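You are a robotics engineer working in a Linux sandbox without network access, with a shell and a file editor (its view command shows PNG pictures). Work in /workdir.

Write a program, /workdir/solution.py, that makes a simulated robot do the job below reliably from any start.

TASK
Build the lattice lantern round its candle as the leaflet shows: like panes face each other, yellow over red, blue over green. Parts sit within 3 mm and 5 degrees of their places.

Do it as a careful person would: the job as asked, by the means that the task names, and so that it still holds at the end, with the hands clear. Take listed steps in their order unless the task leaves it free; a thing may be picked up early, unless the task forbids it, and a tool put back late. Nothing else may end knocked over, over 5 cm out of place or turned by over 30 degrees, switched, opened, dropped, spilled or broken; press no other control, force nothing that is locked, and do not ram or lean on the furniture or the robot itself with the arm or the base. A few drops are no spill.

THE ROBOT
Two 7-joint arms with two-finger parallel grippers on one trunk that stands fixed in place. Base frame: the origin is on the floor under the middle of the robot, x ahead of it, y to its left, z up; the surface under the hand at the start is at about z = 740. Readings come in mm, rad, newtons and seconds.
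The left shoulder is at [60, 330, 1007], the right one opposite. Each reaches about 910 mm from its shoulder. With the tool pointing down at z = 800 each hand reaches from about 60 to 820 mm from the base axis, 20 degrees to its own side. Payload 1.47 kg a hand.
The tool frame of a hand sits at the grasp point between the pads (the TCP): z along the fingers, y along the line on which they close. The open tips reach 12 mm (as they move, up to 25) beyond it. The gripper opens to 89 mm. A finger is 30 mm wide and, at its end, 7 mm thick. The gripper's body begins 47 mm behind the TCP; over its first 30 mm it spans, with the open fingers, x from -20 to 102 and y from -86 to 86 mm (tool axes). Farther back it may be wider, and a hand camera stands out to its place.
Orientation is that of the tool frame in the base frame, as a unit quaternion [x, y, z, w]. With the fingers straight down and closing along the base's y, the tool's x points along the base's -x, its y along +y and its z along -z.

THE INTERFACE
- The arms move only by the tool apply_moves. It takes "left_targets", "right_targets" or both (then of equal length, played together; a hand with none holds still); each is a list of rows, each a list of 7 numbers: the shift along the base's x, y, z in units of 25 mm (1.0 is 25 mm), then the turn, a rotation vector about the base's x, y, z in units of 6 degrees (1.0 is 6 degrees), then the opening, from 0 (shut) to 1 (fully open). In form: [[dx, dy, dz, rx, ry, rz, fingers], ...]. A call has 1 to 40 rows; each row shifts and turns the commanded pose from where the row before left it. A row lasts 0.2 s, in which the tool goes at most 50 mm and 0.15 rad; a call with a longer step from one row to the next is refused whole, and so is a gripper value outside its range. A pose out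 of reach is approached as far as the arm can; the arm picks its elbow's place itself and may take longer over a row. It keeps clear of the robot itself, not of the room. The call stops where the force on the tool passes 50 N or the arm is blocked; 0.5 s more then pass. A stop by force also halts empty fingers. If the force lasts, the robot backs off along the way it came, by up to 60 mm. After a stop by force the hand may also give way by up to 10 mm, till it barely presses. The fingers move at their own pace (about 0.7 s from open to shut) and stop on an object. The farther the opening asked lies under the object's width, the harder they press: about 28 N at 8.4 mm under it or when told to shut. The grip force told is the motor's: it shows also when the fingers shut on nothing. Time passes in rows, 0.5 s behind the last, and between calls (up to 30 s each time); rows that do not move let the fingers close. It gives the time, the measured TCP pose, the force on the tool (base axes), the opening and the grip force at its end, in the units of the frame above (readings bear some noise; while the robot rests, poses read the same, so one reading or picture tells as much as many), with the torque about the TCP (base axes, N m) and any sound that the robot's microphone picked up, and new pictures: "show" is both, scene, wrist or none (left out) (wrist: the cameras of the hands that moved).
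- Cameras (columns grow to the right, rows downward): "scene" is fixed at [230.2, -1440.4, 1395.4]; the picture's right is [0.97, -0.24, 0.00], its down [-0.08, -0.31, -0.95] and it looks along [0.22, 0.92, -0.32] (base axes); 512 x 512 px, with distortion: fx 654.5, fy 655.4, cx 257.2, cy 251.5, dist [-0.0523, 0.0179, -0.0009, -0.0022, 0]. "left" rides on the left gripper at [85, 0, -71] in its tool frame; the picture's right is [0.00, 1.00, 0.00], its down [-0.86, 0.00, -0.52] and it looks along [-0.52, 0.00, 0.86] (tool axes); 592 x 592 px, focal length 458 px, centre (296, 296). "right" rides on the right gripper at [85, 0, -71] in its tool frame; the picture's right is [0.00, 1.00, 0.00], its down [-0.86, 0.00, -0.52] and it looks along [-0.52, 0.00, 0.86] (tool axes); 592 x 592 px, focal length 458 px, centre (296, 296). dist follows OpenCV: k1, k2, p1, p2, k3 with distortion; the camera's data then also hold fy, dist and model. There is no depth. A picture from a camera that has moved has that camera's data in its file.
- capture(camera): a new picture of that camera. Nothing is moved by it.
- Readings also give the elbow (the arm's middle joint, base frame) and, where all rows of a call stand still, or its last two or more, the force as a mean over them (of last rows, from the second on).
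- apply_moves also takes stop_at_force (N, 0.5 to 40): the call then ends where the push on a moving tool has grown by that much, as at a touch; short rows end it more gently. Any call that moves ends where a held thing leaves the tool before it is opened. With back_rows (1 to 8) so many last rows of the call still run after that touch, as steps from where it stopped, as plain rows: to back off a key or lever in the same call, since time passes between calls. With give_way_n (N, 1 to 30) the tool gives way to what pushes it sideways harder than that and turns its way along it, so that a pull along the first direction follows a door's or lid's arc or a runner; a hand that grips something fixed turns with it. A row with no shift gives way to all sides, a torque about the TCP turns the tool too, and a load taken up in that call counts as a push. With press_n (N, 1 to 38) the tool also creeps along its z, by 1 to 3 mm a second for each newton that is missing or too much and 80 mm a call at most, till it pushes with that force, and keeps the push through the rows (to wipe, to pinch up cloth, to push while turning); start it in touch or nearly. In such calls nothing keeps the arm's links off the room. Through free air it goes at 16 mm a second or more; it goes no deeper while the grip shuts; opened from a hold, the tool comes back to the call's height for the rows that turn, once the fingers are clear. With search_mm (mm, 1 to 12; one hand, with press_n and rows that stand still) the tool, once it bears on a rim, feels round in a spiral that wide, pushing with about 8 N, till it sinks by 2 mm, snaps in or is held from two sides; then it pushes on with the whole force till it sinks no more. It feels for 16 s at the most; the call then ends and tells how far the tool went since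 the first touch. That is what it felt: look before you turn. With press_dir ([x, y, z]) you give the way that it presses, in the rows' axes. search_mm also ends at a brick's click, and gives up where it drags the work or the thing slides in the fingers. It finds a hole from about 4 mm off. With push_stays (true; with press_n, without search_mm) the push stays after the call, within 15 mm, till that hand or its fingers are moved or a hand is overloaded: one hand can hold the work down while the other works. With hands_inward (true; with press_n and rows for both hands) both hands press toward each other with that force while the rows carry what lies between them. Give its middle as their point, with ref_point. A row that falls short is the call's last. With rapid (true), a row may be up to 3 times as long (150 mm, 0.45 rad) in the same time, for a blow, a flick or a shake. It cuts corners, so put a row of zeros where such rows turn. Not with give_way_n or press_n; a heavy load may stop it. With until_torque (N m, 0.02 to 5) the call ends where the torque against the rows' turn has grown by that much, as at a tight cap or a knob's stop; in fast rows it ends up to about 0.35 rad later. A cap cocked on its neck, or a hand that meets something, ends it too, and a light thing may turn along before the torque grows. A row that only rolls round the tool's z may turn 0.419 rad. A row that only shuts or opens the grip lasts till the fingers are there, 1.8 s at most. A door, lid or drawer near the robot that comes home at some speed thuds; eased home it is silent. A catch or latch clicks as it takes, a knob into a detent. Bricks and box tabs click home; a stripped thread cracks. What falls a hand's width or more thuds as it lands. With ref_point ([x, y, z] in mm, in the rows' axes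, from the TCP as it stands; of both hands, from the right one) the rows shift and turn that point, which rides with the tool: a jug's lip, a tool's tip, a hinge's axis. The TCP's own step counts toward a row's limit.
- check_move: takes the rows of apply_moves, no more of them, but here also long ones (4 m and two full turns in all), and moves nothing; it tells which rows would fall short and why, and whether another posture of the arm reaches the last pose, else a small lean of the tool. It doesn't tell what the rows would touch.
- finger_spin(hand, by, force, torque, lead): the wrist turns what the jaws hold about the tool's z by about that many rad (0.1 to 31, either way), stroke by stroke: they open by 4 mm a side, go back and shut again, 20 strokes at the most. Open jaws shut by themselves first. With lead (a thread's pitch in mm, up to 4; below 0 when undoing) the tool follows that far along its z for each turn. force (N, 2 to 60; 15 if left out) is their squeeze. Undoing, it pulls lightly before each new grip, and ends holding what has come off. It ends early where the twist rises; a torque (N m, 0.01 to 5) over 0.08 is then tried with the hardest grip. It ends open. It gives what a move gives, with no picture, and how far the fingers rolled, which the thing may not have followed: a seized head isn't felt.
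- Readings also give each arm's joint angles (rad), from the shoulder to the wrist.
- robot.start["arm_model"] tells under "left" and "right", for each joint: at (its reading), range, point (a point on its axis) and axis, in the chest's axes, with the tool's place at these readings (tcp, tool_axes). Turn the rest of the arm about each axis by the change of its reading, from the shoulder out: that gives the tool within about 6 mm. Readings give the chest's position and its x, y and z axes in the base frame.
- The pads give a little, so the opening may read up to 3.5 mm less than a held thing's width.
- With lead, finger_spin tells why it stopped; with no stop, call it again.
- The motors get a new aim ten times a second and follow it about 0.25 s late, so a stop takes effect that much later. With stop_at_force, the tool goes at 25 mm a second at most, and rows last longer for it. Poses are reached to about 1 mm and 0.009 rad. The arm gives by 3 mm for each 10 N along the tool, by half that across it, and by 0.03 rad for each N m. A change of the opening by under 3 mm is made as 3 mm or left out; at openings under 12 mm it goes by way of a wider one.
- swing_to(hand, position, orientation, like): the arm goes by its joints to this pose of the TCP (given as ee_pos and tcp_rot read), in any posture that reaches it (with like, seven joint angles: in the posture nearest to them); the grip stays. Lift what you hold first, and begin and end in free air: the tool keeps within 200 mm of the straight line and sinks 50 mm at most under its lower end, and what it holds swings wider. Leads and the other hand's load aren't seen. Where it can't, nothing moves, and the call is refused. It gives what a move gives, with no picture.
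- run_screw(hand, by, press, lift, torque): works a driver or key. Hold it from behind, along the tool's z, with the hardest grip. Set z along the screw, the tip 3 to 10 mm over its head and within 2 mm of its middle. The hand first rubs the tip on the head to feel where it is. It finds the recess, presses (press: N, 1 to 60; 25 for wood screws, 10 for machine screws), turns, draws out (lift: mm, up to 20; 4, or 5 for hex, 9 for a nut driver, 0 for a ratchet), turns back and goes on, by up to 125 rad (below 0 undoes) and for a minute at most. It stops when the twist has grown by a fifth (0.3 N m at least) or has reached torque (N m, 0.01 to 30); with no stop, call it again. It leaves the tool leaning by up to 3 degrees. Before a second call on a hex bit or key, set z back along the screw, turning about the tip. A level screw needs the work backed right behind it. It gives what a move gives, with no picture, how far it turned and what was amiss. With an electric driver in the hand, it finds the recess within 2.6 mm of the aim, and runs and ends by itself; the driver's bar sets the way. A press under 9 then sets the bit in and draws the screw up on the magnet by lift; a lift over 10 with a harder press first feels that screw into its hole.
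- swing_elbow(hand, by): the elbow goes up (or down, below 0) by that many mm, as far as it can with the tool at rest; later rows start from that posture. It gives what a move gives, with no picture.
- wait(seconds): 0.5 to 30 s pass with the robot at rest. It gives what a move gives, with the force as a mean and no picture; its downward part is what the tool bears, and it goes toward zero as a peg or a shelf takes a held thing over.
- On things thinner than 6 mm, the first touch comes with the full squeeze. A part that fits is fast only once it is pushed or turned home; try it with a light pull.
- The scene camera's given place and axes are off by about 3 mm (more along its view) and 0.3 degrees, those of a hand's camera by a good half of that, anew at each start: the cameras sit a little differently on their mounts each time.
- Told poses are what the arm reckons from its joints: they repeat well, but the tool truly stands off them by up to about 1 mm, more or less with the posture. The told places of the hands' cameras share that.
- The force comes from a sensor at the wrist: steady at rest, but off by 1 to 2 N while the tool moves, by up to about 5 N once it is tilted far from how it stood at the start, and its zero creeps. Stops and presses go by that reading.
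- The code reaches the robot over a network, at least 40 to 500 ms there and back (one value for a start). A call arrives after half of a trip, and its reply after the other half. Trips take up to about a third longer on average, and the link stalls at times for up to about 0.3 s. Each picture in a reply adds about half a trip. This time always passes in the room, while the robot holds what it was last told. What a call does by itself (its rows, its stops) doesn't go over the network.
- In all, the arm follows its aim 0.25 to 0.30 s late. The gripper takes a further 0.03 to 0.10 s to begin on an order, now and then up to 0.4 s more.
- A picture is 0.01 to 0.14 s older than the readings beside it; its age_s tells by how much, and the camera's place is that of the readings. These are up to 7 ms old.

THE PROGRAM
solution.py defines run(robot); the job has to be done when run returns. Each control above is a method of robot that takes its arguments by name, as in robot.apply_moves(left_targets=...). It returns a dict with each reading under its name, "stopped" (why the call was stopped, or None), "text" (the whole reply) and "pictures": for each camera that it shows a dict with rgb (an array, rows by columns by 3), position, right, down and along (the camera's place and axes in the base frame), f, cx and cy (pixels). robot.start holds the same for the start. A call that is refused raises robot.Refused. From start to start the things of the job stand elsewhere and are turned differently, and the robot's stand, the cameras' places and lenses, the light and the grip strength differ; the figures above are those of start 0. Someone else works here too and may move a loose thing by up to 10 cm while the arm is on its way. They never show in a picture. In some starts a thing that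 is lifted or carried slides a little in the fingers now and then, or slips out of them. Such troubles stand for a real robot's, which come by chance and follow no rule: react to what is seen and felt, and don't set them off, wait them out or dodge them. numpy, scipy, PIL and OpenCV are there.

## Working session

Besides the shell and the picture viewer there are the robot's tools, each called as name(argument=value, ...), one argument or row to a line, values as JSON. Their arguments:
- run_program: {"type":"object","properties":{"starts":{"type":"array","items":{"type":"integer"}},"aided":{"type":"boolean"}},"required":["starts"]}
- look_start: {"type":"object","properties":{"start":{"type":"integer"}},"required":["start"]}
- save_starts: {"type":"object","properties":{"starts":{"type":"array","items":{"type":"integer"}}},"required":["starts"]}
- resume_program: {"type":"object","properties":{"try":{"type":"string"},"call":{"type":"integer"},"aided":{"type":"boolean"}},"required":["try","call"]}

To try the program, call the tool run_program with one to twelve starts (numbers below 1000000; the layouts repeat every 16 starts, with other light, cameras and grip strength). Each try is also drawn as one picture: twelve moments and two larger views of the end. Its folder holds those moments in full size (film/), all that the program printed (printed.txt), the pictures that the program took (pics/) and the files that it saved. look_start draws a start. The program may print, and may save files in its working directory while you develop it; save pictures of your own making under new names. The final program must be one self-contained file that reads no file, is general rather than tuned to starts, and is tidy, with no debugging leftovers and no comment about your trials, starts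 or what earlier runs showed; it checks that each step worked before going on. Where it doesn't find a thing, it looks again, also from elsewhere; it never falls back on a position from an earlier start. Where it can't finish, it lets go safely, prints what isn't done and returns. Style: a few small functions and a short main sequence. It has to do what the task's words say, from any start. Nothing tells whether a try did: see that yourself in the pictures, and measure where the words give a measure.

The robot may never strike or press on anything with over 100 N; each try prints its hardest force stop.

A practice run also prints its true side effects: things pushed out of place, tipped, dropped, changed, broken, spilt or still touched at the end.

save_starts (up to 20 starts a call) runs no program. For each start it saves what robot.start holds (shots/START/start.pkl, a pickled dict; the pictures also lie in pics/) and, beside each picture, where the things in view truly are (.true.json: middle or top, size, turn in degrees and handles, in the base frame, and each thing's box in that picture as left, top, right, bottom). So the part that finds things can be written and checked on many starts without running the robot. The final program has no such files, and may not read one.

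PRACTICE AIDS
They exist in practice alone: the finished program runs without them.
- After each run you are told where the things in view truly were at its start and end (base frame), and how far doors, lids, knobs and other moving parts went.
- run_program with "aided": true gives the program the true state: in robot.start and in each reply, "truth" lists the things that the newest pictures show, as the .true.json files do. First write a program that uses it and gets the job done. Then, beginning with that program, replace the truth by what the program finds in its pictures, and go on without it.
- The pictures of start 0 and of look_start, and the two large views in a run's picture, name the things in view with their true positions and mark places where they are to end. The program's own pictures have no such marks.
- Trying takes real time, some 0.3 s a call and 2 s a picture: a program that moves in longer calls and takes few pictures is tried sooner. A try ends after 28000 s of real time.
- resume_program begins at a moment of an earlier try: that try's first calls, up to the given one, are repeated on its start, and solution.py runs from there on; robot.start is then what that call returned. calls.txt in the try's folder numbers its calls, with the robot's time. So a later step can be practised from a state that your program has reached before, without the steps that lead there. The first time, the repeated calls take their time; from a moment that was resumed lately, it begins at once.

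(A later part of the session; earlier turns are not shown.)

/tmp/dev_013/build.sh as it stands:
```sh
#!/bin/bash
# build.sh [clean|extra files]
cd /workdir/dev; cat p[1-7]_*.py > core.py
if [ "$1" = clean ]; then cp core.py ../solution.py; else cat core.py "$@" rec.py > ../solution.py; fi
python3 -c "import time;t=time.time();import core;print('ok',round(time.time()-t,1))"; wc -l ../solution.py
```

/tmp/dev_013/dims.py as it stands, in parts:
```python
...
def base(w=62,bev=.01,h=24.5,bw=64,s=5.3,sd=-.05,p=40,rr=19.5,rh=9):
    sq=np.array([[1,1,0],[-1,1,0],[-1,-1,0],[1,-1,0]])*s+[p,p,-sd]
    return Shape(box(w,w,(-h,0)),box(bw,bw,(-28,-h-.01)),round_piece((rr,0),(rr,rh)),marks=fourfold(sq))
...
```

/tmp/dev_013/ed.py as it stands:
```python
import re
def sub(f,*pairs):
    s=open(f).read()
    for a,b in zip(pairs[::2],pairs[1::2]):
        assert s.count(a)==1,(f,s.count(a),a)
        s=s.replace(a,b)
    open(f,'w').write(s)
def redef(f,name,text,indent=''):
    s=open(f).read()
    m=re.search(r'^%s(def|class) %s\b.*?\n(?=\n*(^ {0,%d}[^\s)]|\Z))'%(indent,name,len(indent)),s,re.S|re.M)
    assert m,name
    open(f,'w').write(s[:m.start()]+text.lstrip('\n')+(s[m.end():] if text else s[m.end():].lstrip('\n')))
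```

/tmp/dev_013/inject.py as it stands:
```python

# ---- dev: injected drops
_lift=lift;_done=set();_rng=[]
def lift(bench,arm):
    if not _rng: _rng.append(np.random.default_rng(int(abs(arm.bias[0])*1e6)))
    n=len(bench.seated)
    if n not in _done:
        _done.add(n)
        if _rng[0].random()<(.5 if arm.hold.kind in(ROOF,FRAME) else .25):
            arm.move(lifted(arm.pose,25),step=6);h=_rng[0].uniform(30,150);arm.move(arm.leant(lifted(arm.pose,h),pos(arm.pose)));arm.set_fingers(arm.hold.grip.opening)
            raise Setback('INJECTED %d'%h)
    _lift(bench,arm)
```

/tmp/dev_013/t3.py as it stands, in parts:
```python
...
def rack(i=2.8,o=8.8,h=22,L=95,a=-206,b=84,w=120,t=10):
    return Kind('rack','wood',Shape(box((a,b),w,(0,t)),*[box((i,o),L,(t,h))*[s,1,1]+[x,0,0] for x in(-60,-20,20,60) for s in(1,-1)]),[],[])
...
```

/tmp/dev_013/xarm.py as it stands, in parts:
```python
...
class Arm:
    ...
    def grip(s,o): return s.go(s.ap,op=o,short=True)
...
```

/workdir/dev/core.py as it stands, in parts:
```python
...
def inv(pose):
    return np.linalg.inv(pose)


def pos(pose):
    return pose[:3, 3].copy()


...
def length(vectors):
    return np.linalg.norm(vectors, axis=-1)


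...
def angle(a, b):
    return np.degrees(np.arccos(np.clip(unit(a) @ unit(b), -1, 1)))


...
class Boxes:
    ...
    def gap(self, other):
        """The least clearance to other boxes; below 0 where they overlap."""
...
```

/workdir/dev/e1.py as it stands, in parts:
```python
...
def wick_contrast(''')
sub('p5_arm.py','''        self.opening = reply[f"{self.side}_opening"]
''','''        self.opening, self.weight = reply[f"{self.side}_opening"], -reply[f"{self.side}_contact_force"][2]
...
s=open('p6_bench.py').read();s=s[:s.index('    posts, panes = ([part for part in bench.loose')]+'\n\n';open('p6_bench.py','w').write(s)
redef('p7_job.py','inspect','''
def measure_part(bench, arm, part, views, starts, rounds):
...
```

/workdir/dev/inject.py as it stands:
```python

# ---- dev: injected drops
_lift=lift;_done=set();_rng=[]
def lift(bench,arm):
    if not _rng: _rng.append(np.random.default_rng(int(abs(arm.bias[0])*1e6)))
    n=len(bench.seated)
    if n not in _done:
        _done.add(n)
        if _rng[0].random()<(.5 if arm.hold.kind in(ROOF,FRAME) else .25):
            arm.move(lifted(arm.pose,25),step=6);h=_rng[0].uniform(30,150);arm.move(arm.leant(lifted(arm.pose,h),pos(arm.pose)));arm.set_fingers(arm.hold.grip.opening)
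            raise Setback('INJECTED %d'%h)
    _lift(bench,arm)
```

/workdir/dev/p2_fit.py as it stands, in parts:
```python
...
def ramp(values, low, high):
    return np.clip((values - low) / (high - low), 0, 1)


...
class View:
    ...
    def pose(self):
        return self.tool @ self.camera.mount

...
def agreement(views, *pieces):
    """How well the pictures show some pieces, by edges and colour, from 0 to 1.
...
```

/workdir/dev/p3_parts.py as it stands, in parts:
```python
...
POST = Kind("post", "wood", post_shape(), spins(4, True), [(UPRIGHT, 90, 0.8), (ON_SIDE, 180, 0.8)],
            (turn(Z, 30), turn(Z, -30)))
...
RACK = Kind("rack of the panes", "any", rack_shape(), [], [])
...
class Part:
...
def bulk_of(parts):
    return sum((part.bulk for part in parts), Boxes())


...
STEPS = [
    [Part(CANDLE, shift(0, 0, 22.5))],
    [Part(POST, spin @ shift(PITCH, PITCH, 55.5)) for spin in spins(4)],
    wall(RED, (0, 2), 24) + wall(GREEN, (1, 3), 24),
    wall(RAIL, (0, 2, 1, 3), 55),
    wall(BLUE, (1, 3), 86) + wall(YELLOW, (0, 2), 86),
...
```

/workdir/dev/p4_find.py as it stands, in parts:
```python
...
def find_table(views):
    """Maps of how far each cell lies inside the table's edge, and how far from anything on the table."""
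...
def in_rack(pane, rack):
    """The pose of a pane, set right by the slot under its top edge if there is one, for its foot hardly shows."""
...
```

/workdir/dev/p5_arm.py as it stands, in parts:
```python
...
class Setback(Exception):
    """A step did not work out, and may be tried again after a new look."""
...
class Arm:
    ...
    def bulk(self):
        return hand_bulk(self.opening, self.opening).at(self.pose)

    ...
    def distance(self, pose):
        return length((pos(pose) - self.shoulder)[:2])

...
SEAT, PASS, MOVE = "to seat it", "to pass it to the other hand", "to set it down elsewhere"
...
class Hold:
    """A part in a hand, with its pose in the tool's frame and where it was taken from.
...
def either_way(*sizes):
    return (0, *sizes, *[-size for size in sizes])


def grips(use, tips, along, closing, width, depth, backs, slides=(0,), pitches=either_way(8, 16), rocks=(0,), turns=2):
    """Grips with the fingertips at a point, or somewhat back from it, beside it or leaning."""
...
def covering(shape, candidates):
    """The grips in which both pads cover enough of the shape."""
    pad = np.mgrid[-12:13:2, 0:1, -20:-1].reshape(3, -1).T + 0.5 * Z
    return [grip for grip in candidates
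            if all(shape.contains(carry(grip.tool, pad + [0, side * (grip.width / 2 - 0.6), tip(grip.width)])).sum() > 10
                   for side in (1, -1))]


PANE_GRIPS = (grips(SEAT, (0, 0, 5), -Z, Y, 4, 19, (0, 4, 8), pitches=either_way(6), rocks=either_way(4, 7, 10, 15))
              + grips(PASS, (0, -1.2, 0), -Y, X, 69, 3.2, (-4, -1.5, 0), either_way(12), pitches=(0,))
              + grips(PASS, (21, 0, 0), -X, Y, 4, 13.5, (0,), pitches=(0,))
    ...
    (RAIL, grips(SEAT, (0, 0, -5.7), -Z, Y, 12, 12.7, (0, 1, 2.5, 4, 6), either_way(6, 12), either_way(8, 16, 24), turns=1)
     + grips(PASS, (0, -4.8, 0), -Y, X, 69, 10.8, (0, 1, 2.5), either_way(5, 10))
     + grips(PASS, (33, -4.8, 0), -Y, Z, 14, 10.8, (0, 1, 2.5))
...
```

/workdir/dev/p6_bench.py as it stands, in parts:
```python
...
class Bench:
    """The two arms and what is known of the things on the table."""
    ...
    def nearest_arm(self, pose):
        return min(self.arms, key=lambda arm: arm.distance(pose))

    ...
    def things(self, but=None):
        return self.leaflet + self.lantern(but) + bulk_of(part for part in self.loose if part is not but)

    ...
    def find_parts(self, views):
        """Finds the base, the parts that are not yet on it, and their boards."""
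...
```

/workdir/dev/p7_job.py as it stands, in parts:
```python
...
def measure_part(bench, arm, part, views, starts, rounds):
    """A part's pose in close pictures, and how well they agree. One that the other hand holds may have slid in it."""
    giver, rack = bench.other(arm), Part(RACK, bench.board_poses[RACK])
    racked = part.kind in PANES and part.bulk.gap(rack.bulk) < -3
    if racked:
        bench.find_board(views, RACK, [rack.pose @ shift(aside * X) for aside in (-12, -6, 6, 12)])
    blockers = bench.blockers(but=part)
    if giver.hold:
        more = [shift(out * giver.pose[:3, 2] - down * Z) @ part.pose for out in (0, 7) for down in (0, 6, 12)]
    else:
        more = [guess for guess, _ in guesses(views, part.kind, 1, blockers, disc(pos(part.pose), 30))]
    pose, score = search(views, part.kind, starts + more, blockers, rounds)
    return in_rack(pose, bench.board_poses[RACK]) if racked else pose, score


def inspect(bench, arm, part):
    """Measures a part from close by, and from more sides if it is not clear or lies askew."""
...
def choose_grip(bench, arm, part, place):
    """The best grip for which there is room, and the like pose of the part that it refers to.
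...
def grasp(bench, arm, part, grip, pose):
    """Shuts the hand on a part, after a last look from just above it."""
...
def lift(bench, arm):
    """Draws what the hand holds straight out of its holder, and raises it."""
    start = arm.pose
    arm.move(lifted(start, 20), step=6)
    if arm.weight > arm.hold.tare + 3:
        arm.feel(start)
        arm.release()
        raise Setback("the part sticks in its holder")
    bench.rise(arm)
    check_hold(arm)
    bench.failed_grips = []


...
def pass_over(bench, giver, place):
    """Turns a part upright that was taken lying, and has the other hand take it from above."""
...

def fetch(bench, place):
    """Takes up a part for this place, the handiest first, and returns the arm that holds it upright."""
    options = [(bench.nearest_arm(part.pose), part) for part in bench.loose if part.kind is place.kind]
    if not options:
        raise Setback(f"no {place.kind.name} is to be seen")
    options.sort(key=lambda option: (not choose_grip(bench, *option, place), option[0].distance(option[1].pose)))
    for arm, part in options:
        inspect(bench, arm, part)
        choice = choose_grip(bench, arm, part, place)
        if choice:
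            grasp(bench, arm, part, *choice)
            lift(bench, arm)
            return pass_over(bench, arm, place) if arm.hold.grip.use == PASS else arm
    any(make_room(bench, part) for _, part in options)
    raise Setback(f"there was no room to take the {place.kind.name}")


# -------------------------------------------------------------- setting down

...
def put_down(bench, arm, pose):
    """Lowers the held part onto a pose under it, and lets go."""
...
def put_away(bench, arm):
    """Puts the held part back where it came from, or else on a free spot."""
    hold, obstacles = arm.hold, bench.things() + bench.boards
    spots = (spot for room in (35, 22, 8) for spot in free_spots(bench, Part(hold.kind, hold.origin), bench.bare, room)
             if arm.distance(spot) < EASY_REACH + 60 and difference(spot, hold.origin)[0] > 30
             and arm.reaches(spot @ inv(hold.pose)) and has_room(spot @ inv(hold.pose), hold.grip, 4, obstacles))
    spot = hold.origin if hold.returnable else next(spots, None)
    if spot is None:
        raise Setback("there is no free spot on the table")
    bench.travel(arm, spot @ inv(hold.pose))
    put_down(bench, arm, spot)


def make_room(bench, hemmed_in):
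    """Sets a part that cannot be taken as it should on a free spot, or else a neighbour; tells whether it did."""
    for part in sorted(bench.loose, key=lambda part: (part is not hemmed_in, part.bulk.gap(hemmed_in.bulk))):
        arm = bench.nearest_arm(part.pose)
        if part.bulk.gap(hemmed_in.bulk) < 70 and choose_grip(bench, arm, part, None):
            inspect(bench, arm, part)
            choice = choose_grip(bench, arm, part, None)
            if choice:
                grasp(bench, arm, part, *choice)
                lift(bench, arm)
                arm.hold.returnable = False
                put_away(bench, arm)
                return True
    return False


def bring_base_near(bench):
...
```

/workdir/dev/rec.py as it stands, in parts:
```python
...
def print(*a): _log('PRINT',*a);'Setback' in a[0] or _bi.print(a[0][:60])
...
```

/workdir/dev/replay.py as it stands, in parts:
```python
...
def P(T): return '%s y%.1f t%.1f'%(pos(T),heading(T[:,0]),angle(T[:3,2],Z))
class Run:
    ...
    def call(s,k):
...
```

```bash
cd /workdir/dev && python3 - <<'E'
from ed import *
sub('p5_arm.py','grips(PASS, (0, -1.2, 0), -Y, X, 69, 3.2, (-4, -1.5, 0)','grips(PASS, (0, -5.2, 0), -Y, X, 69, 7.2, (0, 2.5, 4)')
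sub('p7_job.py','''    any(make_room(bench, part) for _, part in options)
''','''    make_room(bench, [part for _, part in options])
''')
redef('p7_job.py','make_room','''
def make_room(bench, hemmed_in):
    """Sets one of the parts that cannot be taken as they should on a free spot, or else a neighbour."""
    gaps = {part: part.bulk.gap(bulk_of(hemmed_in)) for part in bench.loose if part not in hemmed_in}
    for part in hemmed_in + [part for part in sorted(gaps, key=gaps.get) if gaps[part] < 70]:
        arm = bench.nearest_arm(part.pose)
        if choose_grip(bench, arm, part, None):
            inspect(bench, arm, part)
            choice = choose_grip(bench, arm, part, None)
            if choice:
                grasp(bench, arm, part, *choice)
                lift(bench, arm)
                arm.hold.returnable = False
                put_away(bench, arm)
                return
''')
E
bash build.sh; cat > t8.py <<'E'
from replay import *
import time
def G(c): return 'None' if not c else '%s w%d d%.1f c%.0f lean%.0f'%(c[0].use[3:7],c[0].width,c[0].depth,c[0].cost,angle((c[1]@c[0].rock@c[0].tool)[:3,2],-Z))
core.put_down=lambda b,a,s:print('    spot',P(s));Bench.travel=lambda *a:0
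for d in sys.argv[1:]:
    r=Run(d);ks=[k for k,c in enumerate(r.calls) if c[0]=='parts'];b,(v,)=r.call(ks[1]);tb=find_table(v)
    b,(v,)=r.call(ks[-1]);b.table,b.bare=tb;old=dict(b.board_poses);t=time.time();b.find_parts(v)
    print(d,len(b.loose)+len(b.seated),'%.0fs'%(time.time()-t),[(pos(inv(old[K])@b.board_poses[K])[:2],'%.2f'%agreement(v,(K,b.board_poses[K],b.things()))) for K in old])
    for p in b.loose:
        a=b.nearest_arm(p.pose);pl=[q for s in STEPS for q in s if q.kind is p.kind and q not in b.seated][0]
        ms=[c[2][4] for c in r.calls if c[0]=='measure' and c[2][1][1]==p.kind.name and length(pos(c[2][4])-pos(p.pose))<15 and c[1]>r.calls[ks[-1]][1]]
        if ms: print('  survey',P(p.pose),'close',P(ms[-1]));p.pose=in_rack(ms[-1],b.board_poses[RACK])
        t=time.time();c=choose_grip(b,a,p,pl)
        if not c or c[0].cost>20 or ms:
            m=choose_grip(b,a,p,None);print('  ',p.kind.name,P(p.pose),G(c),'|',G(m),'%.1fs'%(time.time()-t))
            if m and not c:
                a.hold=Hold(p.kind,m[0],inv(m[0].tool),m[1]@m[0].rock,0,False);L=b.loose;b.loose=[q for q in L if q is not p]
                try: put_away(b,a)
                except Setback as e: print('    ',e)
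                a.hold=None;b.loose=L
E
(python3 t8.py 013_start1 013_start14 013_start5 012_start4 > /tmp/a.txt 2>&1 &  python3 t8.py 013_start12 013_start10 013_start15 > /tmp/b.txt 2>&1; wait; cat /tmp/a.txt /tmp/b.txt)
```

```text
ok 0.9
1647 ../solution.py
013_start1 19 12s [(array([ 0. , -0.1]), '0.72'), (array([6.7, 0.4]), '0.74')]
  survey [674.5  -4.3 748.1] y113.6 t104.9 close [674.6  -4.3 748.1] y113.4 t103.5
   red pane [674.6  -4.3 748.1] y113.4 t103.5 None | set  w69 d10.0 c50 lean6 0.1s
    spot [460.  200.  747.8] y113.4 t103.5
013_start14 19 10s [(array([-0.5,  0.5]), '0.65'), (array([2.6, 0.3]), '0.69')]
  survey [ 619.7 -254.8  779. ] y85.6 t5.1 close [ 625.4 -255.   772.5] y86.8 t65.5
   green pane [ 625.4 -255.   772.5] y86.8 t65.5 None | set  w69 d16.0 c20 lean5 0.1s
    spot [ 750.  -280.   752.7] y86.8 t114.5
   rail [427.9 183.1 747.3] y-1.2 t0.0 None | set  w12 d3.5 c62 lean0 1.0s
    spot [400. 130. 747.] y-1.2 t0.0
013_start5 19 7s [(array([-0. ,  0.2]), '0.69'), (array([ 7.5, -0.1]), '0.73')]
  survey [ 579.2 -216.   765.1] y88.6 t14.0 close [ 570.5 -215.2  770.4] y88.3 t39.0
   blue pane [ 570.5 -215.2  770.4] y88.3 t39.0 None | set  w69 d10.0 c70 lean11 0.3s
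    spot [640.  -80.  759.9] y88.3 t39.0
   yellow pane [ 587.3 -220.   774.2] y88.3 t7.5 None | set  w4 d6.0 c50 lean7 0.7s
    spot [630.  -80.  764.1] y88.3 t7.5
012_start4 19 22s [(array([-0.2, -0.1]), '0.69'), (array([-0.3,  0.4]), '0.69')]
  survey [614.6 -54.7 764.1] y90.0 t121.8 close [615.1 -55.2 764.1] y89.9 t120.1
   green pane [615.1 -55.2 764.1] y89.9 t120.1 None | set  w69 d16.0 c42 lean10 0.1s
    spot [ 730.  -220.   754.3] y89.9 t120.1
   rail [385.  312.7 747.5] y111.5 t0.0 None | set  w69 d10.0 c36 lean0 1.2s
    spot [560. 260. 747.] y111.5 t0.0
013_start12 19 9s [(array([ 0. , -0.1]), '0.68'), (array([2.7, 0.3]), '0.70')]
  survey [598.2 281.1 746.8] y166.1 t90.0 close [598.2 280.9 746.2] y166.3 t90.0
   rail [598.2 280.9 746.2] y166.3 t90.0 None | None 1.3s
013_start10 19 11s [(array([-0.9, -0. ]), '0.65'), (array([41.2,  9.1]), '0.58')]
   yellow pane [ 794.5 -301.8  774. ] y105.0 t0.0 seat w4 d19.0 c22 lean7 | seat w4 d19.0 c22 lean7 0.1s
013_start15 17 25s [(array([-0.5,  0.6]), '0.67'), (array([33.1, 81.1]), '0.39')]
   top frame [473.5 -99.4 747.1] y1.0 t0.0 None | None 0.8s
   blue pane [705.2 -72.  750.4] y83.4 t90.0 None | None 0.8s
```

```bash
cd /workdir/dev && python3 - <<'E'
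from ed import *
sub('p5_arm.py','(0, 1, 2.5), either_way(5, 10))','(0, 1, 2.5), either_way(5, 10, 12.5, 14.5))','-12:13:2, 0:1','-14:15, 0:1','.sum() > 10','.sum() > 18')
E
bash build.sh; cat > t9.py <<'E'
from replay import *
import time
def G(c): return 'None' if not c else '%s w%d d%.1f c%.0f'%(c[0].use[3:7],c[0].width,c[0].depth,c[0].cost)
for d in sys.argv[1:]:
    r=Run(d);ks=[k for k,c in enumerate(r.calls) if c[0]=='parts'];b,(v,)=r.call(ks[1]);b.table,b.bare=find_table(v);b.likely=ramp(b.table,-50,40);b.board_poses={}
    b.find_parts(v);print(d,len(b.loose),['%.2f'%agreement(v,(K,T,b.things())) for K,T in b.board_poses.items()],[round(angle(p.pose[:3,2],Z)) for p in b.loose if p.kind in PANES],end=' ')
    b.base.pose=r.call(len(r.calls)-1)[0].base.pose
    for s in STEPS:
      for pl in s:
        o=[(p,choose_grip(b,b.nearest_arm(p.pose),p,pl)) for p in b.loose if p.kind is pl.kind]
        if not o: print('MISSING',pl.kind.name,end=' ');continue
        p,c=min(o,key=lambda x:(not x[1],b.nearest_arm(x[0].pose).distance(x[0].pose)))
        if not c or c[0].cost>20 or c[0].use!=SEAT: print('|',p.kind.name,G(c),'' if c else P(p.pose)+G(choose_grip(b,b.nearest_arm(p.pose),p,None)),end=' ')
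        b.loose.remove(p);b.seated.append(pl)
    print(flush=True)
E
(python3 t9.py 013_start{1,5,8,10,11,12,14} > /tmp/a.txt 2>&1 &  python3 t9.py 013_start15 012_start{2,3,4,6,7,9} > /tmp/b.txt 2>&1; python3 t8.py 013_start12 >> /tmp/b.txt; wait; cat /tmp/a.txt /tmp/b.txt)
```

```text
ok 0.9
1647 ../solution.py
013_start1 19 ['0.62', '0.74'] [0, 0, 0, 0, 0, 0, 0, 0] | rail pass w69 d10.8 c0  
013_start5 19 ['0.58', '0.69'] [0, 0, 0, 0, 0, 0, 0, 0] | rail pass w69 d10.8 c-8  | rail None [350.6 260.5 747.4] y103.1 t0.0set  w69 d10.0 c43 
013_start8 19 ['0.57', '0.67'] [0, 0, 0, 0, 0, 0, 0, 0] | red pane seat w4 d15.0 c23  | green pane seat w4 d11.0 c68  
013_start10 19 ['0.52', '0.64'] [0, 0, 0, 0, 0, 0, 0, 0] | rail pass w69 d10.8 c-8  
013_start11 19 ['0.55', '0.68'] [0, 0, 0, 0, 0, 0, 0, 0] | rail pass w69 d10.8 c-8  | rail None [460.6 313.6 747.8] y99.5 t0.0set  w69 d10.0 c43 
013_start12 19 ['0.57', '0.70'] [0, 0, 0, 0, 0, 0, 0, 0] | rail pass w69 d10.8 c-3  | rail pass w69 d10.8 c6  
013_start14 19 ['0.56', '0.68'] [0, 0, 0, 0, 0, 0, 0, 0] | rail None [428.1 182.4 747.7] y-0.2 t0.0set  w69 d10.0 c43 
013_start15 19 ['0.55', '0.69'] [0, 0, 0, 0, 0, 0, 0, 0] 
012_start2 19 ['0.54', '0.67'] [0, 0, 0, 0, 0, 0, 0, 0] 
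012_start3 19 ['0.44', '0.58'] [0, 0, 0, 0, 0, 0, 0, 0] | rail pass w69 d10.8 c-8  
012_start4 19 ['0.57', '0.68'] [0, 0, 0, 0, 0, 0, 0, 0] | candle pass w30 d27.0 c0  | rail None [384.8 312.4 747.3] y111.5 t0.0set  w69 d10.0 c36 
012_start6 19 ['0.58', '0.68'] [0, 0, 0, 0, 0, 0, 0, 0] | candle pass w30 d27.0 c-8  | rail None [488.8 347.7 748.1] y171.5 t0.0set  w69 d10.0 c43 
012_start7 19 ['0.51', '0.63'] [0, 0, 0, 0, 0, 0, 0, 0] | rail seat w12 d8.7 c25  
012_start9 19 ['0.46', '0.61'] [0, 0, 0, 0, 0, 0, 0, 0] | candle pass w30 d27.0 c-8  | rail pass w69 d10.8 c-8  | rail pass w69 d10.8 c-8  
013_start12 19 9s [(array([ 0. , -0.1]), '0.68'), (array([2.7, 0.3]), '0.70')]
  survey [598.2 281.1 746.8] y166.1 t90.0 close [598.2 280.9 746.2] y166.3 t90.0
   rail [598.2 280.9 746.2] y166.3 t90.0 pass w69 d10.8 c6 lean0 | pass w69 d10.8 c6 lean0 0.3s
```

```bash
cd /workdir/dev && python3 - <<'E'
from ed import *
sub('p7_job.py','part.bulk.gap(rack.bulk) < -3','part.bulk.gap(rack.bulk) < 15','if arm.weight > arm.hold.tare + 3:','if arm.hold.kind in (POST, *PANES) and arm.weight > arm.hold.tare + 3:','tries=8','tries=12',
'''                put_away(bench, arm)
                return
''','''                put_away(bench, arm)
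                return
    raise Setback(f"there is no room to take the {hemmed_in[0].kind.name}")
''','''    put_down(bench, arm, spot)
''','''    put_down(bench, arm, spot)
    bench.loose.append(Part(hold.kind, spot))
''')
redef('p7_job.py','fetch','''
def fetch(bench, place):
    """Takes up a part for this place, the handiest first, and returns the arm that holds it upright."""
    for _ in range(3):
        options = [(bench.nearest_arm(part.pose), part) for part in bench.loose if part.kind is place.kind]
        if not options:
            raise Setback(f"no {place.kind.name} is to be seen")
        options.sort(key=lambda option: (not choose_grip(bench, *option, place), option[0].distance(option[1].pose)))
        for arm, part in options:
            inspect(bench, arm, part)
            choice = choose_grip(bench, arm, part, place)
            if choice:
                grasp(bench, arm, part, *choice)
                lift(bench, arm)
                return pass_over(bench, arm, place) if arm.hold.grip.use == PASS else arm
        make_room(bench, [part for _, part in options])
    raise Setback(f"the {place.kind.name} is still hemmed in")
''')
E
bash build.sh inject.py
```

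```text
ok 1.0
1662 ../solution.py
```

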